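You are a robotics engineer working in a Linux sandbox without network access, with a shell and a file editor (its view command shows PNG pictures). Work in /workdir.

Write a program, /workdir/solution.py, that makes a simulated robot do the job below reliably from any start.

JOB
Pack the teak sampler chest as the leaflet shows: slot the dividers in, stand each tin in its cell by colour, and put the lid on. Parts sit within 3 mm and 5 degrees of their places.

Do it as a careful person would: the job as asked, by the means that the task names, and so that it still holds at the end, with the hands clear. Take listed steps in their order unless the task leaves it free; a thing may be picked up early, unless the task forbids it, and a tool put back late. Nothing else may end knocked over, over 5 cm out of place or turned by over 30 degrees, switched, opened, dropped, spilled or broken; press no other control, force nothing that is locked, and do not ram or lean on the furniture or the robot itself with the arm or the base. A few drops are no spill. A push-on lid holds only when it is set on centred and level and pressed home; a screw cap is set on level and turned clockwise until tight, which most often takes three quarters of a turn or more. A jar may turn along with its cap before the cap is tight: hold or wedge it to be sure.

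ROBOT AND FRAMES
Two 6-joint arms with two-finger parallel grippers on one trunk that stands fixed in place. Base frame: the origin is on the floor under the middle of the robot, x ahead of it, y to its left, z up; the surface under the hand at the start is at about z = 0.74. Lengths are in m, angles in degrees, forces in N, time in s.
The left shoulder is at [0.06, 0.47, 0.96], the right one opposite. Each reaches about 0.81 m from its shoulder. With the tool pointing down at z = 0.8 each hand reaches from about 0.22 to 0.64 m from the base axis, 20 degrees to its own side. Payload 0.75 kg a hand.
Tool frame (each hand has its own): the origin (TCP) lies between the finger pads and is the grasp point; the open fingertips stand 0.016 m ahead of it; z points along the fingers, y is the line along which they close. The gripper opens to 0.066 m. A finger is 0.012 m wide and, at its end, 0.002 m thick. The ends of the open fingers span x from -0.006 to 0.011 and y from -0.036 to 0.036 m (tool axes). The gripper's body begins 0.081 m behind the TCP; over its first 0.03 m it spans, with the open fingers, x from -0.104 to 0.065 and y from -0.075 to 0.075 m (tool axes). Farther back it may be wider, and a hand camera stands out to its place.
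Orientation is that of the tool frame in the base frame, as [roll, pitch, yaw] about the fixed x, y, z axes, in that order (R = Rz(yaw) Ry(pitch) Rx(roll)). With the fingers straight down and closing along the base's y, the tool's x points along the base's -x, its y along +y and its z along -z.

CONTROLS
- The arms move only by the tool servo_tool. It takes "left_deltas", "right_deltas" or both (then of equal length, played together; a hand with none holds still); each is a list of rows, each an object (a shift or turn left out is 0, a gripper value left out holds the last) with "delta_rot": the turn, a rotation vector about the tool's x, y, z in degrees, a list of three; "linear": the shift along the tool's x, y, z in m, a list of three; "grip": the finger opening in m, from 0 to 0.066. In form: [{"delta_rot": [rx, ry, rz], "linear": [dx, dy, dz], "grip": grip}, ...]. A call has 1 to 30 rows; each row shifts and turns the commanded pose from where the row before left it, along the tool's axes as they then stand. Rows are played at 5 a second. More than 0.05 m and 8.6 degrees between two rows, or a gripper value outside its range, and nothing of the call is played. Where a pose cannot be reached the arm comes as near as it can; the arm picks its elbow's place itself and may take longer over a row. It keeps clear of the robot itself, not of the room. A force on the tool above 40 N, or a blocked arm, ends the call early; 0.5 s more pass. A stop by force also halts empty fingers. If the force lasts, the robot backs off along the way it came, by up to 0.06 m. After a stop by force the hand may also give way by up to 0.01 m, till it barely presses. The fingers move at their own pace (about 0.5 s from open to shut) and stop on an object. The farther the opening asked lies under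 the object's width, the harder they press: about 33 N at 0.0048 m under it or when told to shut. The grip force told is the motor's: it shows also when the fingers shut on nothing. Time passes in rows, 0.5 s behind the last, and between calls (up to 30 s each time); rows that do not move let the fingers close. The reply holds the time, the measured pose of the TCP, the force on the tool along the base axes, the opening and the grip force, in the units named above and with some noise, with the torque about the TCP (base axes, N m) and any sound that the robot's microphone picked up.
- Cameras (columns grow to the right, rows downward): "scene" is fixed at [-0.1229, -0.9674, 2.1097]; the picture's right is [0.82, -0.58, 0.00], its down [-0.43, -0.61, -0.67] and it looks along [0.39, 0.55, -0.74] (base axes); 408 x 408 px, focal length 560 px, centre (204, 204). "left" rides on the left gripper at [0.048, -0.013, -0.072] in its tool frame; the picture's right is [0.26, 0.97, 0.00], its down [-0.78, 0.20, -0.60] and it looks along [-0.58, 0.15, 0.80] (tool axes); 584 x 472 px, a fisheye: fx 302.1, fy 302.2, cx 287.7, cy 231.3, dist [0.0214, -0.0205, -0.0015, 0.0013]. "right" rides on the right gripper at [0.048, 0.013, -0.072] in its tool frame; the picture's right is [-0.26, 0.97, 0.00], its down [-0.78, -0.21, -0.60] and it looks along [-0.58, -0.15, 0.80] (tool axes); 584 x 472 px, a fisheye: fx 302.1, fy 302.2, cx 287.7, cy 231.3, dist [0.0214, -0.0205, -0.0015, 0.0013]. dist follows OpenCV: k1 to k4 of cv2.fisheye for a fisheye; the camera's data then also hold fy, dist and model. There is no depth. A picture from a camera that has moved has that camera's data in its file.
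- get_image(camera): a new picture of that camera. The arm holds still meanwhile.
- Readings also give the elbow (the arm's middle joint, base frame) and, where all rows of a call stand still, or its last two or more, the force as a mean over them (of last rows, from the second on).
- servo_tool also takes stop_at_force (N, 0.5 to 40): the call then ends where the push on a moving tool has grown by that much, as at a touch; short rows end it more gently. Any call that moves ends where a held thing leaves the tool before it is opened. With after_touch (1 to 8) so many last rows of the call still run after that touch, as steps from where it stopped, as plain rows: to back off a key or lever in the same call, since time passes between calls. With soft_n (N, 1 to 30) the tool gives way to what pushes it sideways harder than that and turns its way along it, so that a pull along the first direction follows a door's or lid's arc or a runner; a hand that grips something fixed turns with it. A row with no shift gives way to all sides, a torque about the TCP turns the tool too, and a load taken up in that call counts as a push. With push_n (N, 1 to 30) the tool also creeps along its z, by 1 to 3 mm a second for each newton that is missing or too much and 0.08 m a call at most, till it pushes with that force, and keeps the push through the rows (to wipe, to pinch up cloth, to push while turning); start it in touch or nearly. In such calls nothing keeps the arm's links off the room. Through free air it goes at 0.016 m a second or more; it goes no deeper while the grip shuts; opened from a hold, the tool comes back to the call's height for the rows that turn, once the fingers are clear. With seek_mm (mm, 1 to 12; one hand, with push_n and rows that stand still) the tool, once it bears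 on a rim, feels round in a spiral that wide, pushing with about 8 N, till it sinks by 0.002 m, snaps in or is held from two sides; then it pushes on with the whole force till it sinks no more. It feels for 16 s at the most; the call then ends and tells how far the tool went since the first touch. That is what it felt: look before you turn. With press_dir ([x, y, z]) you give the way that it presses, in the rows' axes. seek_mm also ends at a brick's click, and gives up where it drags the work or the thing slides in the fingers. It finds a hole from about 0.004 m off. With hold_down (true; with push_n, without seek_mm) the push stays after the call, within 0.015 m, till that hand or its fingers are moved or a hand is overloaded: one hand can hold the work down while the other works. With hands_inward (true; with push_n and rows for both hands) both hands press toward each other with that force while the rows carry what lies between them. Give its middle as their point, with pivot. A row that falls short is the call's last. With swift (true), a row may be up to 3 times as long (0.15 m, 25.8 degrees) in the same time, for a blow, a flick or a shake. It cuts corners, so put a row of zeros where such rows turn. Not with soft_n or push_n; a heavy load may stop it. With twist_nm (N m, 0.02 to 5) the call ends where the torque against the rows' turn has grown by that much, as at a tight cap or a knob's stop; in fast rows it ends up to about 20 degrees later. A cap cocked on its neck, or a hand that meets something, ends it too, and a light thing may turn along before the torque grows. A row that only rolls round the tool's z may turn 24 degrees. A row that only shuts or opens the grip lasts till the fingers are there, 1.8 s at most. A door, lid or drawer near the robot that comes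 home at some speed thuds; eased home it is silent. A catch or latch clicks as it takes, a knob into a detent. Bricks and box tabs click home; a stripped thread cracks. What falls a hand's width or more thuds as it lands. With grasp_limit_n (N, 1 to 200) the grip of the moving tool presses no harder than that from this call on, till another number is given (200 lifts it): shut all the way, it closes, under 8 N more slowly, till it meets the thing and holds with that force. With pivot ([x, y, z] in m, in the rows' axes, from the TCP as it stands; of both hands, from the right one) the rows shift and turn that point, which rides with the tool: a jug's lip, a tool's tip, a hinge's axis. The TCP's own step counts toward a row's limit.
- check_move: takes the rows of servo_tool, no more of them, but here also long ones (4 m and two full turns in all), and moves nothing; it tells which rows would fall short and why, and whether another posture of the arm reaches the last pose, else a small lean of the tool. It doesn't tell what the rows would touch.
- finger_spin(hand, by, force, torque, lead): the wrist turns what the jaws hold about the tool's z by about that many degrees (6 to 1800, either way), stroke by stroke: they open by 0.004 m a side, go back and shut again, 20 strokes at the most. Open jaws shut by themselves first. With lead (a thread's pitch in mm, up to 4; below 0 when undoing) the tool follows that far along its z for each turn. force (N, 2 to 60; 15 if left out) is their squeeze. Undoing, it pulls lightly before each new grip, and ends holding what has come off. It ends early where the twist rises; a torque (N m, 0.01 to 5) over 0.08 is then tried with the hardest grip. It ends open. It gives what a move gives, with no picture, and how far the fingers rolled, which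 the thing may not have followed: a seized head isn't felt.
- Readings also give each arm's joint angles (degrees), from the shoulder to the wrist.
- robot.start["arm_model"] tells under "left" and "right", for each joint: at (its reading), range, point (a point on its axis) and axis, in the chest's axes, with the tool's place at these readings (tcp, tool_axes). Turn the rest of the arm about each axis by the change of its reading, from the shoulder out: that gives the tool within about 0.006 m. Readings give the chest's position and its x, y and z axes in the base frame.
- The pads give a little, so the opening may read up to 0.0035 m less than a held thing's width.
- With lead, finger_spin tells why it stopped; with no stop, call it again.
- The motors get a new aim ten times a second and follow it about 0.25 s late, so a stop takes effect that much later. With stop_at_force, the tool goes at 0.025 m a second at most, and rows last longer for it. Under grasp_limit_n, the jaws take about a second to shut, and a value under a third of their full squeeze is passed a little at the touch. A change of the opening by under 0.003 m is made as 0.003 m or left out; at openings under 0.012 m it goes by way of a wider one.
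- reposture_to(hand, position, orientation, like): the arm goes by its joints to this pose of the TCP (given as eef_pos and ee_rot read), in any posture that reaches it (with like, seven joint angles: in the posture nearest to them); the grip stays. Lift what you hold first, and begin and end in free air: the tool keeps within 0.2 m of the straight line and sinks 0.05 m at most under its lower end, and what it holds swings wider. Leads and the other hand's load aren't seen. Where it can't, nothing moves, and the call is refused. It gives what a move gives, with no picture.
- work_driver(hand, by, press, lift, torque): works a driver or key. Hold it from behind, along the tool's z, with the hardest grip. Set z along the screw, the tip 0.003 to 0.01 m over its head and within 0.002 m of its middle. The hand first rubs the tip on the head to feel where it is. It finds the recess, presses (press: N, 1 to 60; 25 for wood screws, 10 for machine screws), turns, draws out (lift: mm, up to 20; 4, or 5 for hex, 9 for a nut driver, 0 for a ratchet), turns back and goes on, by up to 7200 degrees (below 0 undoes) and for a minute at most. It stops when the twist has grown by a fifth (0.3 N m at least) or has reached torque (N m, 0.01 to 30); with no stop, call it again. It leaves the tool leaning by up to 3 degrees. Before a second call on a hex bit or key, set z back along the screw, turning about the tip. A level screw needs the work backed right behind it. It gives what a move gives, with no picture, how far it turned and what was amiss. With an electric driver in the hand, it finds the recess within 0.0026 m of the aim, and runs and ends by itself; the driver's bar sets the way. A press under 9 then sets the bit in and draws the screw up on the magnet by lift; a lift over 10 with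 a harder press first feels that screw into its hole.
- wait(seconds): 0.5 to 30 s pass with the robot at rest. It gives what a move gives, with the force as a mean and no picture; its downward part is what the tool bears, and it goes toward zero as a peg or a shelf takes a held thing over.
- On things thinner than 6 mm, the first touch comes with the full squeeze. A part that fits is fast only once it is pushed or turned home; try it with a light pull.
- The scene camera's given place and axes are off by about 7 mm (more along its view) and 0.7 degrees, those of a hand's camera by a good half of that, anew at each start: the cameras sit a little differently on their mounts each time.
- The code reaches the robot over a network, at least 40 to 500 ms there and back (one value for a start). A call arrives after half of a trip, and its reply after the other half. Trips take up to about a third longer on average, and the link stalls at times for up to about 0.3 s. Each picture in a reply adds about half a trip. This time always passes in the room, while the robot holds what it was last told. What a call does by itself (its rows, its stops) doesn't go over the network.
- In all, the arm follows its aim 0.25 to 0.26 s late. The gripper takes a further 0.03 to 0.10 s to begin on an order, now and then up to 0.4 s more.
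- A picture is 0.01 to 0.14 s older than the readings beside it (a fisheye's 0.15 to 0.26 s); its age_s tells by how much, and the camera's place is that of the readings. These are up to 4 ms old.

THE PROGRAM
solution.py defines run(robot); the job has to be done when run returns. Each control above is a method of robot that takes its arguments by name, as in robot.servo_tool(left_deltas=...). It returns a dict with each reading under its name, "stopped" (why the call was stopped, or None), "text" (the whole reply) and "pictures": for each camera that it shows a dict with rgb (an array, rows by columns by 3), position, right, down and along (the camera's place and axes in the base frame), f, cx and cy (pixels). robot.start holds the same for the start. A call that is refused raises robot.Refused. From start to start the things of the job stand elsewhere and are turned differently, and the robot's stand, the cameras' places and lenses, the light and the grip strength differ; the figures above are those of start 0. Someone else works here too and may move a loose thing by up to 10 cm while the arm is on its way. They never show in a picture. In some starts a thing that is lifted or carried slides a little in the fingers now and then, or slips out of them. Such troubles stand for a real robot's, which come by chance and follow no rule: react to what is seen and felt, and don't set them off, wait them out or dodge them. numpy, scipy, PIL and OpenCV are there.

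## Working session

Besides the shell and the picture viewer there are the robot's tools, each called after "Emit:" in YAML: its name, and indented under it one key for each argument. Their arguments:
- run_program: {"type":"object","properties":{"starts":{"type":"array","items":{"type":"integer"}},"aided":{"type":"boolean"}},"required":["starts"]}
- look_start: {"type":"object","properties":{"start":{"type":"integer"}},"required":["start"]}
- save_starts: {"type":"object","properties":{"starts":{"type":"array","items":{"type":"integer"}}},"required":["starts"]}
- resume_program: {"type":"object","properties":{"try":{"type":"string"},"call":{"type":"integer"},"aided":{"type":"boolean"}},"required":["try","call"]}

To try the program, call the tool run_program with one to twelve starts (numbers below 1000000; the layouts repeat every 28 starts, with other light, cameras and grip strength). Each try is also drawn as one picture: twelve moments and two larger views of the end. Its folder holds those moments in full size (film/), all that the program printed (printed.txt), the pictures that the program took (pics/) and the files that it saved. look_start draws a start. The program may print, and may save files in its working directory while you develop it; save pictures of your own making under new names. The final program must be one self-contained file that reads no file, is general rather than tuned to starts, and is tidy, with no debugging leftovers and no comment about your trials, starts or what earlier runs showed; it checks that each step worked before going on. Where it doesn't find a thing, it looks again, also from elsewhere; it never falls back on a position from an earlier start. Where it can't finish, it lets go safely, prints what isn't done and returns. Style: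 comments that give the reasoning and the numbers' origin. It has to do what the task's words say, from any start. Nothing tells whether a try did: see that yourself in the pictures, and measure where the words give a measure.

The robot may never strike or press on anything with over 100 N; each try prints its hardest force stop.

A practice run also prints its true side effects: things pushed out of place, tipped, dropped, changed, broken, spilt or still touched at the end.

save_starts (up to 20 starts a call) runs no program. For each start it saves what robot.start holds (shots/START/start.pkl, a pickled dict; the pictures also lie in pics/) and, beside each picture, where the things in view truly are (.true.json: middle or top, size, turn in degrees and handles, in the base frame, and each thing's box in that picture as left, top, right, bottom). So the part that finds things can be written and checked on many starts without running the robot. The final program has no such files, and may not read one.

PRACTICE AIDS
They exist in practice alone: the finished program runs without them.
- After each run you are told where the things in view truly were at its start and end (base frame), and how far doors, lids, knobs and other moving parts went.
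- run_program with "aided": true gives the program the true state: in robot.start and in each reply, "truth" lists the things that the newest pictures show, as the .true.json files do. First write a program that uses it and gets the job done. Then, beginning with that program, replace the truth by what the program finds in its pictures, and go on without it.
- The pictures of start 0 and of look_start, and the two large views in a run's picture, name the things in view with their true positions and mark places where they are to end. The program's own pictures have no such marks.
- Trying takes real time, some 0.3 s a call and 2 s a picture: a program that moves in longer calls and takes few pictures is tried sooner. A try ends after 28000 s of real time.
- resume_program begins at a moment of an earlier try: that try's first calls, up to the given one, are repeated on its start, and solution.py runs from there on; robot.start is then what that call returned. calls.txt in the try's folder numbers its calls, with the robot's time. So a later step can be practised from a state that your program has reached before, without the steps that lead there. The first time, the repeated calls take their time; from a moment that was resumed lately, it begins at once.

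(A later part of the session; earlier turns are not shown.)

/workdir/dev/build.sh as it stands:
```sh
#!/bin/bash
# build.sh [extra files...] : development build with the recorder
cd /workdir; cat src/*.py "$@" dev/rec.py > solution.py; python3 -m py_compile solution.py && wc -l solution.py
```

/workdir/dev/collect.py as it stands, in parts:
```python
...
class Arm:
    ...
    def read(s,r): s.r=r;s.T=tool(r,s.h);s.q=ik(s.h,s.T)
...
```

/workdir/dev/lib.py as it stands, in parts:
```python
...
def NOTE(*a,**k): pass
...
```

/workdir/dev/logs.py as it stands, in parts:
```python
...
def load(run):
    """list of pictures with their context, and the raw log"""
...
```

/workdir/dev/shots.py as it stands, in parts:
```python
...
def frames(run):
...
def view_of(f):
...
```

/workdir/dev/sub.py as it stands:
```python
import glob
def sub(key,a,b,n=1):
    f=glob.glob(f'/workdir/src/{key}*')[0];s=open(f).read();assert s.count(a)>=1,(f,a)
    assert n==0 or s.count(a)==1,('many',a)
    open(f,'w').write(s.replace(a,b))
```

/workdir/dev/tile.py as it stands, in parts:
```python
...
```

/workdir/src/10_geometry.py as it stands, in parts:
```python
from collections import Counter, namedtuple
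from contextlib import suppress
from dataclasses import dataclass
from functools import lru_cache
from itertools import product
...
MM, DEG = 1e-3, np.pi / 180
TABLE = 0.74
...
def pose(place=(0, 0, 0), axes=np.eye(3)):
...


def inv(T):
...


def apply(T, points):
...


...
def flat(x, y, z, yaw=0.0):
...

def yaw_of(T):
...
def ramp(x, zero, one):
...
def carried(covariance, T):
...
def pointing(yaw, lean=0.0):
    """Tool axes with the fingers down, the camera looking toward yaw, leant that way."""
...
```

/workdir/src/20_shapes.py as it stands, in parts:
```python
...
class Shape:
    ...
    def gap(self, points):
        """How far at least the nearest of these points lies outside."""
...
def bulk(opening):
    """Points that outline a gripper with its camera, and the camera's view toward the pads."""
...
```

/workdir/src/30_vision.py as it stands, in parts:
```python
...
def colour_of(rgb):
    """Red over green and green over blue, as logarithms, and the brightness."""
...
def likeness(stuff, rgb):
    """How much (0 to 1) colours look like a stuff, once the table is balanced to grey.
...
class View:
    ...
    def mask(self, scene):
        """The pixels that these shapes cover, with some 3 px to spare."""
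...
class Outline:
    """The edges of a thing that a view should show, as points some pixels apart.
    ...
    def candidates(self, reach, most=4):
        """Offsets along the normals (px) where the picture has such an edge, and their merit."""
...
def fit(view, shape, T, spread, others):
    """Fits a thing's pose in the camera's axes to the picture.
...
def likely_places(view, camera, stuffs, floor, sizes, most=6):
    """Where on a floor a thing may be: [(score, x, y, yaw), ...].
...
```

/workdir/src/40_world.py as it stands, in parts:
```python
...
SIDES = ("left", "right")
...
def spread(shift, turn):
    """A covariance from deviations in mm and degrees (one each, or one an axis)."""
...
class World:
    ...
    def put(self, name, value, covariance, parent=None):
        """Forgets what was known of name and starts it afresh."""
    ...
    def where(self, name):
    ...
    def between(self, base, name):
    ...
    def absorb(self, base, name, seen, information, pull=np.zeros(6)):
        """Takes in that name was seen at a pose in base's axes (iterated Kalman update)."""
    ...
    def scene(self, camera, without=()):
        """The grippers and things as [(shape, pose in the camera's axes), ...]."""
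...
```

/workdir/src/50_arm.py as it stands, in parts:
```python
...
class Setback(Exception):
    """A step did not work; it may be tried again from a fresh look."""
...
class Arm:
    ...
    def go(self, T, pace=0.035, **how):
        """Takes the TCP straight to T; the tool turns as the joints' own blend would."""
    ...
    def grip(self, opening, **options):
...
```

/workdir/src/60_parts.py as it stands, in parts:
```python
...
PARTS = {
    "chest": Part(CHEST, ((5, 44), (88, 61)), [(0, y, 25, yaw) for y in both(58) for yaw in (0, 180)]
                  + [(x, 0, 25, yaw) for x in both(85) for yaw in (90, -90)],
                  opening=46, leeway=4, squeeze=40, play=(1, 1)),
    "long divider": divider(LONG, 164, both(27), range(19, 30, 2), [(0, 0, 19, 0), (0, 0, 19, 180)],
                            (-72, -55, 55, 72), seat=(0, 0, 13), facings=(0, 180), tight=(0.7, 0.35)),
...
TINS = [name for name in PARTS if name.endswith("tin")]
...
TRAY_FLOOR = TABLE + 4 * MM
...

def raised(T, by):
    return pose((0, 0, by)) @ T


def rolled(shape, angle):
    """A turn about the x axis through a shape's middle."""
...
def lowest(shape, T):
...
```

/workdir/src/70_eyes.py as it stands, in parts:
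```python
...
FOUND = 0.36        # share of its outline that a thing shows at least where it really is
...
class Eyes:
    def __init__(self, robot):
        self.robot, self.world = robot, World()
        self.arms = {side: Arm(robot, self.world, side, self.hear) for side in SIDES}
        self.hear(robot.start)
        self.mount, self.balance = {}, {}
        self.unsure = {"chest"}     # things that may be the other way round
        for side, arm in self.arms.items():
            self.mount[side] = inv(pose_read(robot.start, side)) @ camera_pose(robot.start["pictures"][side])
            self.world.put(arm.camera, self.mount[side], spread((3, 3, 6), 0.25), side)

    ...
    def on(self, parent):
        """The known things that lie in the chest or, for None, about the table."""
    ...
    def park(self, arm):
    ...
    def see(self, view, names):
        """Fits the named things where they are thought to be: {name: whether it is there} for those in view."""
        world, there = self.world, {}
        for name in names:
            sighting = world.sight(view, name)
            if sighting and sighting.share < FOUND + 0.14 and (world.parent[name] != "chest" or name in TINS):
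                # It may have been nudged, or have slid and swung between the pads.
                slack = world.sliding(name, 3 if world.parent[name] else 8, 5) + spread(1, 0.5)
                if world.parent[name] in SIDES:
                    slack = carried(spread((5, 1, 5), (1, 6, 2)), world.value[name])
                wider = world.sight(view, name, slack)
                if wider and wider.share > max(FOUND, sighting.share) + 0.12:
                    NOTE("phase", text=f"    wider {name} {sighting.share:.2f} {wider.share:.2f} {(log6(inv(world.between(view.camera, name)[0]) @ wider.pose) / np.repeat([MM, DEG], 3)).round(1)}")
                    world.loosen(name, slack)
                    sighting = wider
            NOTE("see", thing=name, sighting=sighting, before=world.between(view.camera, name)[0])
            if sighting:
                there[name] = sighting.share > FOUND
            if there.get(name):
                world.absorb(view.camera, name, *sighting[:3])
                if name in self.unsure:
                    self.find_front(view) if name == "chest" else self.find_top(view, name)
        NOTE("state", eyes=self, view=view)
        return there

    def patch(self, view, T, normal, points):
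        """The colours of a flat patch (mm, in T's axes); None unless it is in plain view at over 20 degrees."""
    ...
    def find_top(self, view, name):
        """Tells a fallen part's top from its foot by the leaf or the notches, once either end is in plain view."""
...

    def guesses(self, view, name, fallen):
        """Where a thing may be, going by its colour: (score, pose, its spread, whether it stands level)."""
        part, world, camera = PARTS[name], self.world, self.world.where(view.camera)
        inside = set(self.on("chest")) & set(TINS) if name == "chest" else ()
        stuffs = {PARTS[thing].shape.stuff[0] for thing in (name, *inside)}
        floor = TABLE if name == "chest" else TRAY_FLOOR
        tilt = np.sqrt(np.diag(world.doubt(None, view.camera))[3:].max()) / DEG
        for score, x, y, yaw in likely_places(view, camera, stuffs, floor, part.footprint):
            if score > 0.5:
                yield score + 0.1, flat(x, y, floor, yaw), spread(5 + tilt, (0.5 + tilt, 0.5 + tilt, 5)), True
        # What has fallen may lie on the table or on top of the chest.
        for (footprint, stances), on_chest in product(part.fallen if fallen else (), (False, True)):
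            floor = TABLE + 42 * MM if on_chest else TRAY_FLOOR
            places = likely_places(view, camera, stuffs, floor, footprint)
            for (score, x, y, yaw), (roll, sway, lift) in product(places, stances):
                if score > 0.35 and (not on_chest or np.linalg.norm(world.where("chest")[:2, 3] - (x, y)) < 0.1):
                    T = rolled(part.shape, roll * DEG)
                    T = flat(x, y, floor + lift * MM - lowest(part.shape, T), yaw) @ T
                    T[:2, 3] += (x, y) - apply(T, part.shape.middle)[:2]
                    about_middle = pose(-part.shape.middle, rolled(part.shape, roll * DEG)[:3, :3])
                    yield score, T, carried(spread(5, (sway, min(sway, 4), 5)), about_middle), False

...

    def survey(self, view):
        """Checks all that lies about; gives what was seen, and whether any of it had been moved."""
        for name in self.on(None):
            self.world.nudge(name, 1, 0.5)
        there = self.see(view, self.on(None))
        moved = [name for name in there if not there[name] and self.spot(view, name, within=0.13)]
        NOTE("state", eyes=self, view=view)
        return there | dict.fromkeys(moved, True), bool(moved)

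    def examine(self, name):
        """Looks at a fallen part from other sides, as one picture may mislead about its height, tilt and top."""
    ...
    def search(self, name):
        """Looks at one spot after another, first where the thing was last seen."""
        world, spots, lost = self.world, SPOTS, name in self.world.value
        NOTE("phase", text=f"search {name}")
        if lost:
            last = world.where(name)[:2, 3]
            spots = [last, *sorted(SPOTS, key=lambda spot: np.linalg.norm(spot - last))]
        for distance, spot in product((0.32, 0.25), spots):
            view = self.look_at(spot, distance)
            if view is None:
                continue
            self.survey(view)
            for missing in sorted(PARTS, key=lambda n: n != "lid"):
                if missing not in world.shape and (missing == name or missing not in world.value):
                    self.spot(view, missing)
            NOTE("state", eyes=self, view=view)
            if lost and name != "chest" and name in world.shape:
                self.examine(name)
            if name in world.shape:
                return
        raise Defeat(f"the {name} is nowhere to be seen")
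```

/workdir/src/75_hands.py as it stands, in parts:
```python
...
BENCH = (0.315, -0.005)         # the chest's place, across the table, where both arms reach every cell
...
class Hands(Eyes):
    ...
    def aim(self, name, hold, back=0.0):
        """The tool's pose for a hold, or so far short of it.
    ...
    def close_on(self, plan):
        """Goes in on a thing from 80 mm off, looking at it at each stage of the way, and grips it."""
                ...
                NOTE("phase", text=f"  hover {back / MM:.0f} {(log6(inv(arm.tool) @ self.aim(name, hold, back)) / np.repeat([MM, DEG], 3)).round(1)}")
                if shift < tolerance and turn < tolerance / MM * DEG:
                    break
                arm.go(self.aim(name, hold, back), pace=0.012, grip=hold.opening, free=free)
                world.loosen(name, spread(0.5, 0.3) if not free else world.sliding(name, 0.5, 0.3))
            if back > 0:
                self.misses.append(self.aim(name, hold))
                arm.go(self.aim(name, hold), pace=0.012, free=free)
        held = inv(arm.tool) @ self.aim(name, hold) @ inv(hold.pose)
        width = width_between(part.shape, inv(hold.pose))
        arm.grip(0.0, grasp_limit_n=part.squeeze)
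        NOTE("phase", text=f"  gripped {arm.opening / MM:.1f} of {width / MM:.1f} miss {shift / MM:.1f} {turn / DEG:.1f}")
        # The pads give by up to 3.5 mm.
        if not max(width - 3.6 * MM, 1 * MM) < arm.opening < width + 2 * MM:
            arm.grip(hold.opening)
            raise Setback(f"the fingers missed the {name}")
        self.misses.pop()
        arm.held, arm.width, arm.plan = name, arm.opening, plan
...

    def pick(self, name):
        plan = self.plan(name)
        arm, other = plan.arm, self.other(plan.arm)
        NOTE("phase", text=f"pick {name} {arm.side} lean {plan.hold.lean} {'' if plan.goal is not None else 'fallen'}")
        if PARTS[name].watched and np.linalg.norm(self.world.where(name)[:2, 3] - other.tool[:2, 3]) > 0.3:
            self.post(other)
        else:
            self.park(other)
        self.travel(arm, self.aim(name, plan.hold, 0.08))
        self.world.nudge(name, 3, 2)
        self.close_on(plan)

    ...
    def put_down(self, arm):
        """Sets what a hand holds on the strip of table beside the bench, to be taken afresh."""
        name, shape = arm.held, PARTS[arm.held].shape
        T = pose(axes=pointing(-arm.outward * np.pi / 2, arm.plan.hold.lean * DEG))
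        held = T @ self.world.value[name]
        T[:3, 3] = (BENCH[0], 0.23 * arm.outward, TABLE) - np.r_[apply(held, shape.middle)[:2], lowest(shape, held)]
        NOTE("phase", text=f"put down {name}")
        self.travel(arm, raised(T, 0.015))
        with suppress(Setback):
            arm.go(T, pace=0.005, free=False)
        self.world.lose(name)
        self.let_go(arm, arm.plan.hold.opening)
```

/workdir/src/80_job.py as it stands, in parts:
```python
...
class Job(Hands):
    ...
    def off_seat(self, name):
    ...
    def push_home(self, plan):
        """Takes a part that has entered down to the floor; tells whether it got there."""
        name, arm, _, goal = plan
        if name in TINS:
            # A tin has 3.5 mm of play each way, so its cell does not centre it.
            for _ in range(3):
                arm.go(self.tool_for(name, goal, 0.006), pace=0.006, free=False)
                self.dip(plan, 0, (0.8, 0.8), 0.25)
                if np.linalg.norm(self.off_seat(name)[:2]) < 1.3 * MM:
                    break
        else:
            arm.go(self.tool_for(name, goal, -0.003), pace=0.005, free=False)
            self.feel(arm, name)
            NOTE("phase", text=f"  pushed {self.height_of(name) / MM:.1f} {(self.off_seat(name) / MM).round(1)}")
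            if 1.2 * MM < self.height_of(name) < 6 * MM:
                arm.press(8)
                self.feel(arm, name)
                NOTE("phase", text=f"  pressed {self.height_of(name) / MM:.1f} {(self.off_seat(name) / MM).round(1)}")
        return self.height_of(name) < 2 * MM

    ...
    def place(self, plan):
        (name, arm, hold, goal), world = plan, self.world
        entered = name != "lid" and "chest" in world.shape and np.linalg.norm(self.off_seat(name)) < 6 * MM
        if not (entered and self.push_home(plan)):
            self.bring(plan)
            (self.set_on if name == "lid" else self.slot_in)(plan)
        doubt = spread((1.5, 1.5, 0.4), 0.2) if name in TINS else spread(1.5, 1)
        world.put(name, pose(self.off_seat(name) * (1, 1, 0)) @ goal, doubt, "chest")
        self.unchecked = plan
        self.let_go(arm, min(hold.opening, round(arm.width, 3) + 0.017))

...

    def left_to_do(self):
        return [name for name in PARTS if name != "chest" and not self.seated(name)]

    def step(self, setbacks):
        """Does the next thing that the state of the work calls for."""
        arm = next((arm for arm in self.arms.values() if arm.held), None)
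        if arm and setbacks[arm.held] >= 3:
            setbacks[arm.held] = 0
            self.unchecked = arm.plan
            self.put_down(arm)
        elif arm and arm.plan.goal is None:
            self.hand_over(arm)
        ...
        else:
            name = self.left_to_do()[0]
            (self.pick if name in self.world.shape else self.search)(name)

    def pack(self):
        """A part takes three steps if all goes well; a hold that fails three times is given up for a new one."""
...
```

View /workdir/out/t.png

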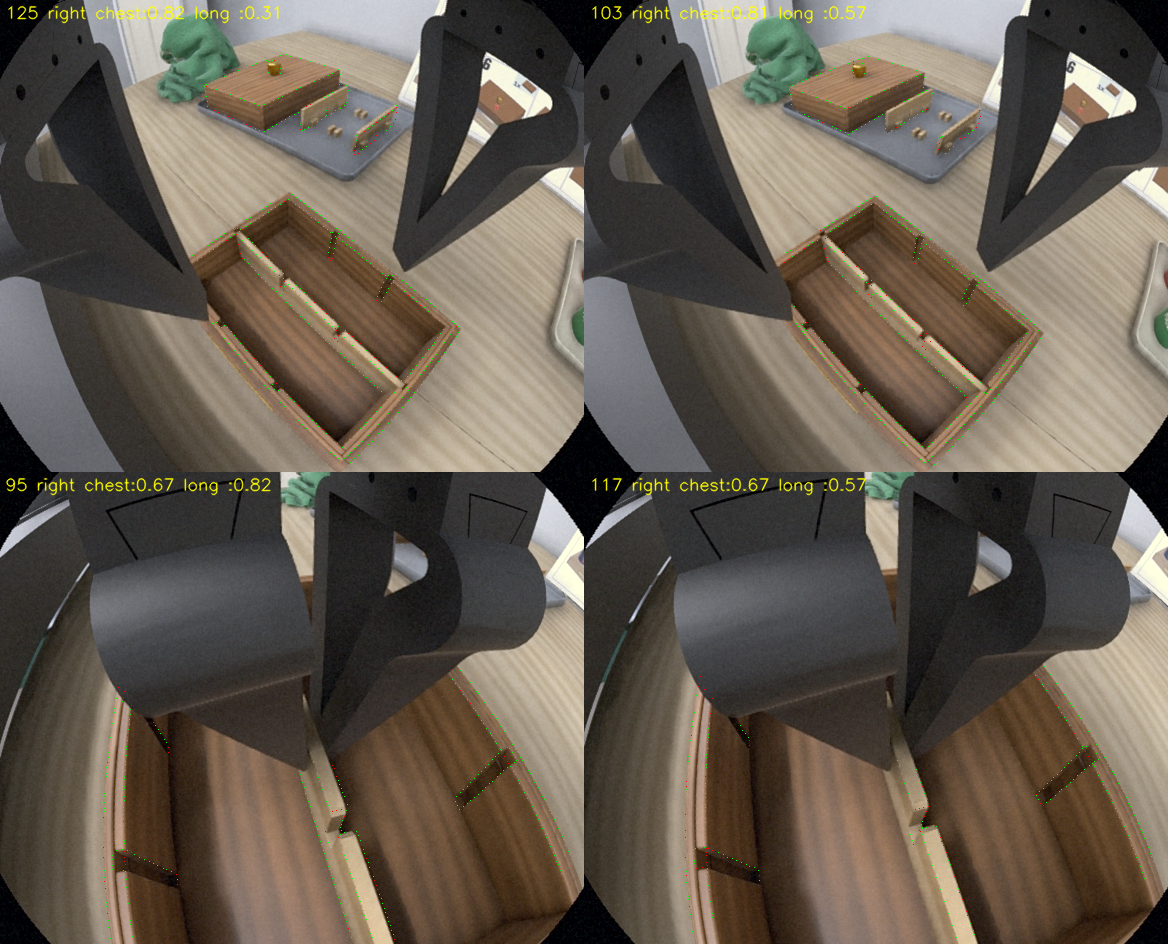

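```bash
cd /workdir/dev && cat > z3.py <<'E'
from shots import *
import lib
base=lib.likeness
def mk(lo,hi,bhi=None):
    def lk(stuff,rgb):
        r=base(stuff,rgb)
        if stuff==BIRCH and lo is not None:
            a,b,l=colour_of(rgb);r=r*ramp(l,lo,hi)
        if stuff==BIRCH and bhi is not None:
            a,b,l=colour_of(rgb);r=r*ramp(b,bhi+.2,bhi)
        return r
    return lk
V={'base':mk(None,None),'25-65':mk(25,65),'30-80':mk(30,80),'b.35':mk(None,None,.35),'both':mk(25,65,.4)}
res={}
for run in ['015_start1','015_start3','015_start5','015_start10','015_start12','017_start16','017_start17','017_start21','019_start3','019_start1']:
    F=frames(run)
    for c,f in F.items():
        if 'state' not in f: continue
        ss=[s for s in f['see'] if 'divider' in s['thing'] and s['sighting']]
        if not ss: continue
        v,w=view_of(f)
        for s in ss:
            n=s['thing']
            if n not in w.shape: continue
            par=w.parent[n];par='hand' if par in SIDES else par
            if par is None and c%4: continue
            o=Outline(v,w.shape[n],s['sighting']['pose'],w.scene(v.camera,[n]),3)
            if len(o.points)<12: continue
            b=o.inner!=o.outer
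            row=[]
            for k,lk in V.items():
                lib.likeness=lk
                off,mer=o.candidates(2.5,3);sup=(mer*np.exp(-.5*(off/.8)**2)).max(1);row.append(sup[b].mean())
            res.setdefault((par,n[:4]=='long'),[]).append(row)
print(list(V))
for k,r in res.items():
    r=np.array(r);print(k,len(r));print(np.nanpercentile(r,[2,10,50,90],axis=0))
E
time python3 z3.py 2>&1 | grep -v Warn
```

```text
['base', '25-65', '30-80', 'b.35', 'both']
('hand', True) 164
[[0.54 0.49 0.47 0.63 0.49]
 [0.65 0.67 0.66 0.69 0.67]
 [0.8  0.85 0.84 0.83 0.85]
 [0.9  0.93 0.94 0.92 0.93]]
('chest', True) 71
[[0.02 0.01 0.01 0.01 0.01]
 [0.52 0.66 0.59 0.64 0.66]
 [0.69 0.89 0.89 0.87 0.89]
 [0.85 0.95 0.95 0.93 0.95]]
('hand', False) 319
[[0.16 0.16 0.14 0.17 0.16]
 [0.51 0.59 0.57 0.59 0.59]
 [0.75 0.86 0.85 0.82 0.86]
 [0.92 0.98 0.98 0.97 0.98]]
('chest', False) 116
[[0.1  0.13 0.12 0.12 0.13]
 [0.44 0.53 0.51 0.49 0.53]
 [0.66 0.69 0.64 0.73 0.69]
 [0.86 0.9  0.84 0.93 0.9 ]]
(None, False) 39
[[0.38 0.33 0.26 0.38 0.33]
 [0.46 0.48 0.46 0.47 0.48]
 [0.75 0.72 0.66 0.75 0.72]
 [0.87 0.88 0.88 0.88 0.88]]
(None, True) 14
[[0.48 0.55 0.49 0.56 0.55]
 [0.58 0.62 0.57 0.67 0.62]
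 [0.76 0.8  0.8  0.78 0.8 ]
 [0.85 0.88 0.87 0.89 0.88]]
real	0m34.365s
user	0m32.297s
sys	0m1.100s
```

```bash
cd /workdir/dev && cp -r ../src ../out/src_019 && python3 - <<'E'
from sub import sub
sub('30',"""            if own == GROOVE:
                merit[rows] *= outside
""","""            if own == BIRCH and other in (TEAK, GROOVE):
                # Teak in deep shade takes on the hue of birch, but is far darker.
                outside *= ramp(outer[rows].sum(2) / (inner[rows].sum(2) + 1), 0.4, 0.8)
            if own == GROOVE:
                merit[rows] *= outside
""")
E
sed -i "s/^V={.*/V={'base':mk(None,None),'b.4':mk(None,None,.4)}/" z3.py; python3 z3.py 2>&1 | grep -v Warn
```

```text
['base', 'b.4']
('hand', True) 164
[[0.65 0.64]
 [0.69 0.69]
 [0.83 0.83]
 [0.92 0.92]]
('chest', True) 71
[[0.02 0.01]
 [0.68 0.68]
 [0.89 0.89]
 [0.94 0.94]]
('hand', False) 319
[[0.2  0.2 ]
 [0.64 0.63]
 [0.83 0.83]
 [0.98 0.98]]
('chest', False) 116
[[0.13 0.13]
 [0.54 0.55]
 [0.74 0.74]
 [0.94 0.94]]
(None, False) 39
[[0.38 0.38]
 [0.46 0.47]
 [0.75 0.75]
 [0.87 0.88]]
(None, True) 14
[[0.58 0.57]
 [0.67 0.67]
 [0.77 0.77]
 [0.89 0.89]]
```

```bash
cd /workdir/dev && cat > z3.py <<'E'
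from shots import *
import glob
for d in sorted(glob.glob('/workdir/runs/01[57]*')):
    run=d.split('/')[-1]
    F=frames(run);out=[]
    for c,f in F.items():
        if 'state' not in f: continue
        ss=[s for s in f['see'] if 'divider' in s['thing'] and s['sighting']]
        if not ss: continue
        v,w=view_of(f)
        for s in ss:
            n=s['thing']
            if n not in w.shape: continue
            par=w.parent[n];par='hand' if par in SIDES else par
            if par is None: continue
            o=Outline(v,w.shape[n],s['sighting']['pose'],w.scene(v.camera,[n]),3)
            if len(o.points)<12: continue
            b=o.inner!=o.outer
            off,mer=o.candidates(2.5,3);sup=(mer*np.exp(-.5*(off/.8)**2)).max(1)
            if sup[b].mean()<.45: out.append(f"{c}:{n[:3]}@{par[0]}{'*' if w.parent[n]==f['h'] else ''} {sup[b].mean():.2f}/{b.sum()} t{sum(w.parent.get(t)=='chest' for t in TINS)}")
    print(run,out)
E
python3 z3.py 2>&1 | grep -v Warn
```

```text
015_start1 []
015_start10 ['509:lon@c 0.43/36 t6']
015_start11 []
015_start12 []
015_start14 ['309:sec@c 0.43/62 t5']
015_start15 []
015_start2 []
015_start3 []
015_start4 ['46:lon@h* 0.10/120 t0', '49:lon@h* 0.10/119 t0']
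015_start5 ['373:sec@c 0.41/48 t6']
015_start6 []
015_start8 []
017_start16 []
017_start17 []
017_start18 []
017_start19 []
017_start21 []
017_start22 []
```

```bash
cd /workdir/dev && python3 - <<'E'
from sub import sub
# --- things whose last sighting failed
sub('70','''        self.unsure = {"chest"}     # things that may be the other way round
''','''        self.unsure = {"chest"}     # things that may be the other way round
        self.astray = set()         # things that were not in their place when last in view
''')
sub('70','''            if sighting:
                there[name] = sighting.share > FOUND
            if there.get(name):
''','''            if sighting:
                there[name] = sighting.share > FOUND
                (self.astray.discard if there[name] else self.astray.add)(name)
            if there.get(name):
''')
s=open('/workdir/src/70_eyes.py').read()
a=s.index('    def guesses(');b=s.index('    def survey(')
s=s[:a]+'''    def has_knob(self, view, T):
        """The lid has the chest's outline; only its brass knob tells it from that."""
        colours = self.patch(view, T, (0, 0, 1), list(product(range(-6, 7, 3), range(-6, 7, 3), [62])))
        return colours is not None and likeness(BRASS, colours).mean() > 0.25

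    def guesses(self, view, name, fell_at):
        """Where a thing may be, going by its colour: (score, pose, its spread, whether it stands level)."""
        part, world, camera = PARTS[name], self.world, self.world.where(view.camera)
        inside = set(self.on("chest")) & set(TINS) if name == "chest" else ()
        stuffs = {PARTS[thing].shape.stuff[0] for thing in (name, *inside)}
        floor = TABLE if name == "chest" else TRAY_FLOOR
        tilt = np.sqrt(np.diag(world.doubt(None, view.camera))[3:].max()) / DEG
        for score, x, y, yaw in likely_places(view, camera, stuffs, floor, part.footprint):
            if score > 0.5:
                yield score + 0.1, flat(x, y, floor, yaw), spread(5 + tilt, (0.5 + tilt, 0.5 + tilt, 5)), True
        if fell_at is None:
            return
        # What has fallen may have dropped into its seat, or lie on the table or on top of the chest.
        chest = world.where("chest")
        yield 0.8, chest @ seat_pose(name), spread(2.5, 1), False
        for (footprint, stances), on_chest in product(part.fallen, (False, True)):
            floor = TABLE + 42 * MM if on_chest else TRAY_FLOOR
            near, reach = (chest[:2, 3], 0.1) if on_chest else (fell_at, 0.5 if name in TINS else 0.25)
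            places = likely_places(view, camera, stuffs, floor, footprint)
            for (score, x, y, yaw), (roll, sway, lift) in product(places, stances):
                if score > 0.35 and np.linalg.norm(near - (x, y)) < reach:
                    T = rolled(part.shape, roll * DEG)
                    T = flat(x, y, floor + lift * MM - lowest(part.shape, T), yaw) @ T
                    T[:2, 3] += (x, y) - apply(T, part.shape.middle)[:2]
                    about_middle = pose(-part.shape.middle, rolled(part.shape, roll * DEG)[:3, :3])
                    yield score, T, carried(spread(5, (sway, min(sway, 4), 5)), about_middle), False

    def spot(self, view, name, within=1.0):
        """Looks all over a picture for a thing that is not where it was, or not yet known."""
        part, world, camera = PARTS[name], self.world, self.world.where(view.camera)
        last = world.where(name) if name in world.value else None
        fallen = last is not None and name not in world.shape and name != "chest"
        inside = self.on("chest") if name == "chest" else []
        scene = world.scene(view.camera, {name, *inside, *self.astray})
        if part.shape.stuff[0] == BIRCH:
            # One divider's outline fits well on another, so those accounted for are blanked out.
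            view = copy(view)
            view.clear = view.clear & ~view.mask([entry for entry in scene if entry[0].stuff[0] == BIRCH])
        found = []
        for score, T, doubt, level in self.guesses(view, name, last[:2, 3] if fallen else None):
            if last is not None and np.linalg.norm(last[:2, 3] - T[:2, 3]) > within:
                continue
            if last is not None and level:
                T = T @ flat(0, 0, 0, np.pi * (last[:2, 0] @ T[:2, 0] < 0))
            contents = [(world.shape[other], inv(camera) @ T @ world.value[other]) for other in inside]
            sighting = fit(view, part.shape, inv(camera) @ T, doubt, scene + contents)
            NOTE("spot", thing=name, at=(score, *T[:2, 3], yaw_of(T)), sighting=sighting, askew=not level and (round(np.arccos(T[2, 2]) / DEG), round(lowest(part.shape, T), 3)))
            # The chest's outline fits the lid too, but not its grooves.
            if (sighting and sighting.share > FOUND + 0.1 and sighting.least > 0.25 and sighting.points > 24
                    and (name != "lid" or self.has_knob(view, sighting.pose))):
                found.append((sighting.share + score / 2, sighting, T, doubt, level))
        if found:
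            _, sighting, T, doubt, level = max(found, key=lambda entry: entry[0])
            if fallen and name not in TINS:
                doubt = doubt + spread(0, 3)
            elif level:
                seen = camera @ sighting.pose
                T = flat(*seen[:2, 3], T[2, 3], yaw_of(seen))
                doubt = spread((60, 60, 0.2), (0.1, 0.1, 20)) if name == "chest" else spread((60, 60, 1.5), (0.5, 0.5, 20))
            world.shape[name] = part.shape
            world.put(name, T, doubt)
            world.absorb(view.camera, name, *sighting[:3])
            self.astray.discard(name)
            if fallen and part.mark:
                self.unsure.add(name)
                self.find_top(view, name)
            NOTE("phase", text=f"    spotted {name} {world.where(name)[:3, 3].round(3)} {level} {np.arccos(world.where(name)[2, 2].clip(-1, 1)) / DEG:.0f} {sighting.share:.2f} {sighting.points}")
        return bool(found)

'''+s[b:]
open('/workdir/src/70_eyes.py','w').write(s)
sub('10','from contextlib import suppress\n','from contextlib import suppress\nfrom copy import copy\n')
sub('60','''def raised(T, by):''','''def seat_pose(name):
    return flat(*np.array(PARTS[name].seat) * MM, PARTS[name].facings[0] * DEG)


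def raised(T, by):''')
E
cat > spot_all.py <<'E'
# spot_all.py RUNGLOB : repeat the first search offline on the recorded pictures; compare with the truth
from shots import *
import lib,glob
LOG=[]
lib.NOTE=lambda n,**k:LOG.append((n,k))
TR={'chest':'teak chest','lid':'teak lid','long divider':'long divider','yellow tin':'ginger tin','black tin':'smoked tin','red tin':'rosella tin','blue tin':'oolong tin','white tin':'jasmine tin','green tin':'pandan tin'}
for d in sorted(glob.glob('/workdir/runs/'+sys.argv[1])):
    run=d.split('/')[-1];F=frames(run)
    log=pickle.load(open(d+'/log.pkl','rb'));T0=[r['truth'] for n,kw,r in log if n=='get_image' and 'truth' in r]
    fs=[f for f in F.values() if 'state' in f]
    f=fs[0];v,w=view_of(f)
    for k in list(w.shape): w.shape.pop(k);w.value.pop(k)
    e=Eyes.__new__(Eyes);e.world=w;e.unsure=set();e.astray=set();out=[]
    for name in sorted(PARTS,key=lambda n:n!='lid'):
        LOG.clear()
        if e.spot(v,name):
            c=apply(w.where(name),PARTS[name].shape.middle)[:2]
            tr=[t for t in sum(T0[:6],[]) if t['name']==TR.get(name,'short divider')]
            err=min(np.linalg.norm(c-t['centre'][:2]) for t in tr)/MM if tr else -1
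            tx=LOG[-1][1]['text'].split()
            out.append(f"{name[:3]}:{err:.0f}/{tx[-1]}")
    print(run,len(f['state']['known']),len(out),' '.join(out))
E
python3 spot_all.py '01[579]*'
```

```text
015_start1 5 5 che:7/215 lon:9/114 fir:9/80 sec:8/81 red:6/47
015_start10 4 4 che:35/217 lon:31/92 fir:30/73 sec:29/73
015_start11 5 4 che:5/172 lon:3/56 fir:2/79 sec:2/76
015_start12 6 6 che:10/274 lon:14/95 fir:13/80 sec:16/62 yel:7/30 red:8/31
015_start14 6 6 che:6/260 lon:10/99 fir:11/71 sec:9/70 yel:4/44 red:4/29
015_start15 6 6 che:13/275 lon:14/102 fir:14/76 sec:11/67 yel:12/34 red:13/42
015_start2 5 5 che:16/248 lon:17/94 fir:17/78 sec:18/75 red:18/30
015_start3 4 5 lid:5/115 che:5/199 lon:6/104 fir:6/76 sec:5/41
015_start4 5 5 lid:9/134 che:6/177 lon:7/102 fir:7/75 sec:5/75
015_start5 6 6 che:12/247 lon:32/102 fir:29/76 yel:29/52 red:23/36 gre:16/28
015_start6 4 4 che:10/278 lon:15/83 fir:14/73 red:16/33
015_start8 6 6 che:11/217 lon:12/100 fir:14/72 sec:12/71 yel:8/29 red:8/32
017_start16 5 5 che:6/237 lon:7/116 fir:6/81 sec:6/82 red:10/38
017_start17 4 4 che:13/283 lon:17/103 fir:18/73 sec:16/72
017_start18 4 5 lid:11/109 che:11/223 lon:12/103 fir:12/73 sec:11/73
017_start19 4 4 che:6/217 lon:2/99 fir:1/71 sec:3/70
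017_start21 5 5 che:3/264 lon:12/92 fir:8/85 yel:22/29 red:17/29
017_start22 5 5 che:10/258 lon:18/98 fir:23/69 sec:18/68 red:10/37
019_start1 5 5 che:7/217 lon:8/113 fir:9/81 sec:8/78 red:7/48
019_start16 5 5 che:6/235 lon:6/114 fir:6/79 sec:6/82 red:10/36
019_start19 4 4 che:14/217 lon:9/102 fir:8/73 sec:8/69
019_start3 5 5 lid:5/113 che:5/194 lon:6/104 fir:6/76 sec:5/42
```

```bash
cd /workdir/dev && python3 - <<'E'
from sub import sub
sub('70','''            # The chest's outline fits the lid too, but not its grooves.
            if (sighting and sighting.share > FOUND + 0.1 and sighting.least > 0.25 and sighting.points > 24
                    and (name != "lid" or self.has_knob(view, sighting.pose))):
                found.append((sighting.share + score / 2, sighting, T, doubt, level))
''','''            if (sighting and sighting.share > FOUND + 0.1 and sighting.least > 0.25 and sighting.points > 24
                    and (part.shape.stuff[0] != TEAK or self.has_knob(view, sighting.pose) == (name == "lid"))):
                found.append((sighting.share + score / 2, sighting, T, doubt, level))
''')
sub('70','''            if lost and name != "chest" and name in world.shape:
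                self.examine(name)
            if name in world.shape:
                return
''','''            if lost and name != "chest" and name in world.shape:
                self.examine(name)
            if name in world.shape:
                return
''')
# --- adoption
sub('80','''        else:
            name = self.left_to_do()[0]
            (self.pick if name in self.world.shape else self.search)(name)
''','''        elif (name := self.left_to_do()[0]) in self.world.shape:
            self.pick(name)
        else:
            self.search(name)
            self.adopt(name)
''')
sub('80','''    def left_to_do(self):''','''    def adopt(self, name):
        """A divider or a tin that turns up in its seat belongs to the chest from now on."""
        T = self.world.between("chest", name)[0]
        if name != "lid" and np.linalg.norm(self.off_seat(name)) < 4 * MM and T[2, 2] > np.cos(4 * DEG):
            NOTE("phase", text=f"adopt {name} {(self.off_seat(name) / MM).round(1)}")
            self.world.put(name, T, self.world.doubt("chest", name), "chest")

    def left_to_do(self):''')
sub('80','''        if arm and setbacks[arm.held] >= 3:
            setbacks[arm.held] = 0
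''','''        if arm and (setbacks[arm.held] >= 3 or arm.held not in ("chest", self.left_to_do()[0])):
            setbacks[arm.held] = 0
''')
sub('80','''        doubt = spread((1.5, 1.5, 0.4), 0.2) if name in TINS else spread(1.5, 1)
        world.put(name, pose(self.off_seat(name) * (1, 1, 0)) @ goal, doubt, "chest")
''','''        if name in TINS:
            world.put(name, pose(self.off_seat(name) * (1, 1, 0)) @ goal, spread((1.5, 1.5, 0.4), 0.2), "chest")
        else:
            # The grooves, or the lip, leave less play than the look at a held part is good to.
            world.put(name, goal, spread(1.5, 1), "chest")
''')
# --- make room
sub('75','''    def pick(self, name):
        plan = self.plan(name)
        arm, other = plan.arm, self.other(plan.arm)
''','''    def hindrance(self, plan):
        """An upright part that stands where the gripper has to go, if there is one."""
        points = apply(self.aim(plan.name, plan.hold), bulk(plan.hold.opening))
        for name in self.on(None):
            if name not in (plan.name, "chest") and self.world.where(name)[2, 2] > 0.95 and self.world.gap(points, [name]) < 0:
                return name
        return None

    def pick(self, name):
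        """Takes up a thing, or first what is in the way of that."""
        plan = self.plan(name)
        if hindrance := self.hindrance(plan):
            NOTE("phase", text=f"HINDRANCE {hindrance}")
            name, plan = hindrance, self.plan(hindrance)
        arm, other = plan.arm, self.other(plan.arm)
''')
sub('75','''        held = inv(arm.tool) @ self.aim(name, hold) @ inv(hold.pose)
''','''        if shift > 6 * MM:
            raise Setback(f"the fingers do not get to the {name}")
        held = inv(arm.tool) @ self.aim(name, hold) @ inv(hold.pose)
''')
sub('75','''        """Sets what a hand holds on the strip of table beside the bench, to be taken afresh."""
        name, shape = arm.held, PARTS[arm.held].shape
        T = pose(axes=pointing(-arm.outward * np.pi / 2, arm.plan.hold.lean * DEG))
        held = T @ self.world.value[name]
        T[:3, 3] = (BENCH[0], 0.23 * arm.outward, TABLE) - np.r_[apply(held, shape.middle)[:2], lowest(shape, held)]
''','''        """Sets what a hand holds on the freest spot beside the bench, to be taken afresh."""
        name, shape = arm.held, PARTS[arm.held].shape
        others = [self.world.where(other)[:2, 3] for other in PARTS if other != name and other in self.world.value]
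        spots = [np.array([x, y * arm.outward]) for x, y in ((0.315, 0.23), (0.35, 0.23), (0.335, 0.36))]
        spot = max(spots, key=lambda spot: min([0.13, *(np.linalg.norm(spot - other) for other in others)]))
        T = pose(axes=pointing(-arm.outward * np.pi / 2, arm.plan.hold.lean * DEG))
        held = T @ self.world.value[name]
        T[:3, 3] = (*spot, TABLE) - np.r_[apply(held, shape.middle)[:2], lowest(shape, held)]
''')
E
cat > gaps.py <<'E'
import glob,pickle,re,collections
R=collections.defaultdict(list)
for d in sorted(glob.glob('/workdir/runs/01[789]*')):
    last=None
    for n,kw,r in pickle.load(open(d+'/log.pkl','rb')):
        if n!='note': continue
        if kw['name']=='plan': last=kw['text']
        if kw['name']=='phase' and kw['text'].startswith('pick') and last:
            R[kw['text'].split()[1]+('F' if 'fallen' in kw['text'] else '')].append(re.search(r'surcharge (\d+)',last)[1])
for k,v in R.items(): print(k,' '.join(v))
E
python3 gaps.py; grep -n "fell\|slip" -i ../runs/01[5]*/printed.txt | head
```

```text
Traceback (most recent call last):
  File "/workdir/dev/gaps.py", line 9, in <module>
    R[kw['text'].split()[1]+('F' if 'fallen' in kw['text'] else '')].append(re.search(r'surcharge (\d+)',last)[1])
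                                                                            ~~~~~~~~~~~~~~~~~~~~~~~~~~~~~~~~~~^^^
TypeError: 'NoneType' object is not subscriptable
```

```bash
cd /workdir/dev && sed -i "s/if kw\['name'\]=='plan': last=kw\['text'\]/if kw['name']=='plan' and 'surcharge' in kw['text']: last=kw['text']/" gaps.py && python3 gaps.py
```

```text
chest 0 0 0 0 0
yellow 0 0
black 0 7 0
blackF 0 0
white 0 0 0
yellowF 1 0 14
whiteF 0
long 0 0 0 0 0
longF 0 0 0 0
first 17 0 0 30
firstF 0 0
second 0 8 0 0 79 0 2
secondF 0 195 204 189 163 182 185 155 178 150 152 158 150 156 168 150 167 194 207 193 196 163 220 0
```

```bash
cd /workdir/dev && python3 - <<'E'
from sub import sub
sub('75','''        self.close_on(plan)
        giver.held = None
        giver.grip(giver.plan.hold.opening)
        giver.go(giver.tool @ pose((0, 0, -0.07)), pace=0.015, free=False)
        self.park(giver)
''','''        try:
            self.close_on(plan)
        except Setback:
            taker.back_off()
            raise
        giver.held = None
        giver.grip(giver.plan.hold.opening)
        giver.back_off()
        self.park(giver)
''')
sub('50','''    def miss(self, T):''','''    def back_off(self):
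        self.go(self.tool @ pose((0, 0, -0.07)), pace=0.015, free=False)

    def miss(self, T):''')
E
./build.sh
```

```text
1800 solution.py
```

Emit:
run_program:
  starts: [47,48,51,52,53,54]
  aided: true

```text
start 47: the program ran to its end; ended at 1024 s after 783 calls; force stops 18, the hardest at 64 N; side effects: none; picture: runs/020_start47/film.png
truly, at the start (base frame, m): teak chest middle [0.587, -0.032, 0.764], turned -84.0 degrees; long divider middle [0.577, 0.171, 0.76], turned 1.0 degrees; short divider middle [0.576, 0.211, 0.76], turned 1.0 degrees; short divider middle [0.578, 0.131, 0.76], turned 1.0 degrees; ginger tin middle [0.593, -0.277, 0.773], turned -47.0 degrees; smoked tin middle [0.527, -0.367, 0.773], turned -81.0 degrees; rosella tin middle [0.58, -0.2, 0.773], turned -64.0 degrees; oolong tin middle [0.514, -0.29, 0.773], turned -98.0 degrees; jasmine tin middle [0.606, -0.354, 0.773], turned -30.0 degrees; pandan tin middle [0.502, -0.213, 0.773], turned -115.0 degrees; teak lid middle [0.573, 0.312, 0.775], turned 1.0 degrees; green t-shirt middle [0.517, 0.552, 0.777], its own corners (two of the hem, then the upper outer ends) [[0.507, 0.469, 0.742], [0.489, 0.559, 0.742], [0.618, 0.569, 0.741], [0.442, 0.495, 0.741]], the middle of its top edge [0.586, 0.64, 0.747], 17% lying open
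truly, at the end (base frame, m): teak chest middle [0.318, -0.007, 0.764], turned -93.0 degrees; teak lid middle [0.318, -0.007, 0.811], turned 87.0 degrees; tin tray middle [0.554, -0.283, 0.746], turned -81.0 degrees; green t-shirt middle [0.517, 0.552, 0.777], its own corners (two of the hem, then the upper outer ends) [[0.507, 0.469, 0.742], [0.489, 0.559, 0.742], [0.618, 0.569, 0.741], [0.442, 0.495, 0.741]], the middle of its top edge [0.586, 0.64, 0.747], 17% lying open; woodwork tray middle [0.594, 0.244, 0.747], turned -89.0 degrees
The chest is packed and closed.

start 48: the program ran to its end; ended at 589 s after 386 calls; force stops 0; side effects: none; picture: runs/020_start48/film.png
truly, at the start (base frame, m): teak chest middle [0.527, 0.079, 0.764], turned -176.0 degrees; long divider middle [0.553, 0.292, 0.76], turned 16.0 degrees; short divider middle [0.543, 0.33, 0.76], turned 16.0 degrees; short divider middle [0.564, 0.253, 0.76], turned 16.0 degrees; ginger tin middle [0.577, -0.213, 0.773], turned -64.0 degrees; smoked tin middle [0.488, -0.28, 0.773], turned -98.0 degrees; rosella tin middle [0.587, -0.136, 0.773], turned -81.0 degrees; oolong tin middle [0.498, -0.203, 0.773], turned -115.0 degrees; jasmine tin middle [0.567, -0.291, 0.773], turned -47.0 degrees; pandan tin middle [0.508, -0.126, 0.773], turned -132.0 degrees; teak lid middle [0.515, 0.428, 0.775], turned 16.0 degrees; woodwork tray middle [0.533, 0.364, 0.747], turned -74.0 degrees
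truly, at the end (base frame, m): teak chest middle [0.298, -0.015, 0.764], turned 89.0 degrees; teak lid middle [0.298, -0.015, 0.811], turned -91.0 degrees; woodwork tray middle [0.53, 0.374, 0.747], turned -75.0 degrees; tin tray middle [0.537, -0.208, 0.746], turned -98.0 degrees; green t-shirt middle [0.517, 0.652, 0.777], its own corners (two of the hem, then the upper outer ends) [[0.507, 0.569, 0.742], [0.489, 0.659, 0.742], [0.618, 0.669, 0.741], [0.442, 0.595, 0.741]], the middle of its top edge [0.586, 0.74, 0.747], 17% lying open
The chest is packed and closed.

start 51: the program ran to its end; ended at 1033 s after 591 calls; force stops 29, the hardest at 65 N; side effects: none; picture: runs/020_start51/film.png
truly, at the start (base frame, m): teak chest middle [0.573, 0.024, 0.764], turned -23.0 degrees; long divider middle [0.528, 0.236, 0.76], turned 1.0 degrees; short divider middle [0.527, 0.276, 0.76], turned 1.0 degrees; short divider middle [0.529, 0.196, 0.76], turned 1.0 degrees; ginger tin middle [0.589, -0.251, 0.773], turned -56.0 degrees; smoked tin middle [0.508, -0.328, 0.773], turned -90.0 degrees; rosella tin middle [0.589, -0.173, 0.773], turned -73.0 degrees; oolong tin middle [0.509, -0.25, 0.773], turned -107.0 degrees; jasmine tin middle [0.588, -0.329, 0.773], turned -39.0 degrees; pandan tin middle [0.509, -0.172, 0.773], turned -124.0 degrees; teak lid middle [0.526, 0.377, 0.775], turned 1.0 degrees; woodwork tray middle [0.527, 0.311, 0.747], turned -89.0 degrees
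truly, at the end (base frame, m): teak chest middle [0.309, -0.003, 0.764], turned -89.0 degrees; long divider middle [0.309, -0.004, 0.768], turned -89.0 degrees; short divider middle [0.31, -0.031, 0.768], turned 1.0 degrees; short divider middle [0.309, 0.024, 0.768], turned 1.0 degrees; ginger tin middle [0.337, 0.052, 0.781], turned -28.0 degrees; smoked tin middle [0.339, -0.004, 0.781], turned -56.0 degrees; rosella tin middle [0.338, -0.057, 0.781], turned -61.0 degrees; oolong tin middle [0.284, 0.05, 0.781], turned -79.0 degrees; jasmine tin middle [0.588, -0.329, 0.773], turned -39.0 degrees; pandan tin middle [0.509, -0.172, 0.773], turned -124.0 degrees; teak lid middle [0.525, 0.379, 0.775], turned 1.0 degrees; woodwork tray middle [0.526, 0.313, 0.747], turned -89.0 degrees; tin tray middle [0.549, -0.251, 0.746], turned -90.0 degrees; green t-shirt middle [0.517, 0.602, 0.777], its own corners (two of the hem, then the upper outer ends) [[0.507, 0.519, 0.742], [0.489, 0.609, 0.742], [0.618, 0.619, 0.741], [0.442, 0.545, 0.741]], the middle of its top edge [0.586, 0.69, 0.747], 17% lying open
Stopped, as the long divider could not be put in. Not in place: long divider, white tin, green tin, lid.

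start 52: the program ran to its end; ended at 636 s after 368 calls; force stops 0; side effects: none; picture: runs/020_start52/film.png
truly, at the start (base frame, m): teak chest middle [0.582, 0.031, 0.764], turned -141.0 degrees; long divider middle [0.542, 0.231, 0.76], turned -1.0 degrees; short divider middle [0.542, 0.271, 0.76], turned -1.0 degrees; short divider middle [0.541, 0.191, 0.76], turned -1.0 degrees; ginger tin middle [0.6, -0.249, 0.773], turned -47.0 degrees; smoked tin middle [0.534, -0.339, 0.773], turned -81.0 degrees; rosella tin middle [0.587, -0.172, 0.773], turned -64.0 degrees; oolong tin middle [0.521, -0.262, 0.773], turned -98.0 degrees; jasmine tin middle [0.613, -0.326, 0.773], turned -30.0 degrees; pandan tin middle [0.508, -0.185, 0.773], turned -115.0 degrees; teak lid middle [0.543, 0.372, 0.775], turned -1.0 degrees
truly, at the end (base frame, m): teak chest middle [0.309, -0.002, 0.764], turned -90.0 degrees; teak lid middle [0.31, -0.002, 0.811], turned -90.0 degrees; woodwork tray middle [0.542, 0.308, 0.747], turned -91.0 degrees; tin tray middle [0.56, -0.256, 0.746], turned -81.0 degrees; green t-shirt middle [0.517, 0.602, 0.777], its own corners (two of the hem, then the upper outer ends) [[0.507, 0.519, 0.742], [0.489, 0.609, 0.742], [0.618, 0.619, 0.741], [0.442, 0.545, 0.741]], the middle of its top edge [0.586, 0.69, 0.747], 17% lying open
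The chest is packed and closed.

start 53: the program ran to its end; ended at 1062 s after 801 calls; force stops 10, the hardest at 57 N; side effects: none; picture: runs/020_start53/film.png
truly, at the start (base frame, m): teak chest middle [0.554, 0.019, 0.764], turned 180.0 degrees; long divider middle [0.548, 0.245, 0.76], turned 17.0 degrees; short divider middle [0.537, 0.283, 0.76], turned 17.0 degrees; short divider middle [0.56, 0.207, 0.76], turned 17.0 degrees; ginger tin middle [0.584, -0.252, 0.773], turned -44.0 degrees; smoked tin middle [0.522, -0.345, 0.773], turned -78.0 degrees; rosella tin middle [0.568, -0.175, 0.773], turned -61.0 degrees; oolong tin middle [0.506, -0.268, 0.773], turned -95.0 degrees; jasmine tin middle [0.601, -0.328, 0.773], turned -27.0 degrees; pandan tin middle [0.49, -0.192, 0.773], turned -112.0 degrees; teak lid middle [0.507, 0.38, 0.775], turned 17.0 degrees; green t-shirt middle [0.517, 0.602, 0.777], its own corners (two of the hem, then the upper outer ends) [[0.507, 0.519, 0.742], [0.489, 0.609, 0.742], [0.618, 0.619, 0.741], [0.442, 0.545, 0.741]], the middle of its top edge [0.586, 0.69, 0.747], 17% lying open; tin tray middle [0.545, -0.26, 0.746], turned -78.0 degrees
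truly, at the end (base frame, m): teak chest middle [0.319, 0.006, 0.764], turned 91.0 degrees; teak lid middle [0.319, 0.006, 0.811], turned -89.0 degrees; woodwork tray middle [0.526, 0.317, 0.747], turned -73.0 degrees; tin tray middle [0.545, -0.26, 0.746], turned -78.0 degrees; green t-shirt middle [0.517, 0.602, 0.777], its own corners (two of the hem, then the upper outer ends) [[0.507, 0.519, 0.742], [0.489, 0.609, 0.742], [0.618, 0.619, 0.741], [0.442, 0.545, 0.741]], the middle of its top edge [0.586, 0.69, 0.747], 17% lying open
The chest is packed and closed.

start 54: the program ran to its end; ended at 757 s after 538 calls; force stops 3, the hardest at 55 N; side effects: none; picture: runs/020_start54/film.png
truly, at the start (base frame, m): teak chest middle [0.532, 0.033, 0.764], turned -84.0 degrees; long divider middle [0.545, 0.226, 0.76], turned 1.0 degrees; short divider middle [0.544, 0.266, 0.76], turned 1.0 degrees; short divider middle [0.546, 0.186, 0.76], turned 1.0 degrees; ginger tin middle [0.607, -0.237, 0.773], turned -35.0 degrees; smoked tin middle [0.559, -0.338, 0.773], turned -69.0 degrees; rosella tin middle [0.579, -0.164, 0.773], turned -52.0 degrees; oolong tin middle [0.532, -0.265, 0.773], turned -86.0 degrees; jasmine tin middle [0.634, -0.31, 0.773], turned -18.0 degrees; pandan tin middle [0.505, -0.192, 0.773], turned -103.0 degrees; teak lid middle [0.541, 0.367, 0.775], turned 1.0 degrees; green t-shirt middle [0.517, 0.602, 0.777], its own corners (two of the hem, then the upper outer ends) [[0.507, 0.519, 0.742], [0.489, 0.609, 0.742], [0.618, 0.619, 0.741], [0.442, 0.545, 0.741]], the middle of its top edge [0.586, 0.69, 0.747], 17% lying open
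truly, at the end (base frame, m): teak chest middle [0.317, -0.002, 0.764], turned -90.0 degrees; teak lid middle [0.318, -0.002, 0.811], turned -90.0 degrees; woodwork tray middle [0.542, 0.303, 0.747], turned -89.0 degrees; tin tray middle [0.569, -0.251, 0.746], turned -69.0 degrees; green t-shirt middle [0.517, 0.602, 0.777], its own corners (two of the hem, then the upper outer ends) [[0.507, 0.519, 0.742], [0.489, 0.609, 0.742], [0.618, 0.619, 0.741], [0.442, 0.545, 0.741]], the middle of its top edge [0.586, 0.69, 0.747], 17% lying open
The chest is packed and closed.
```

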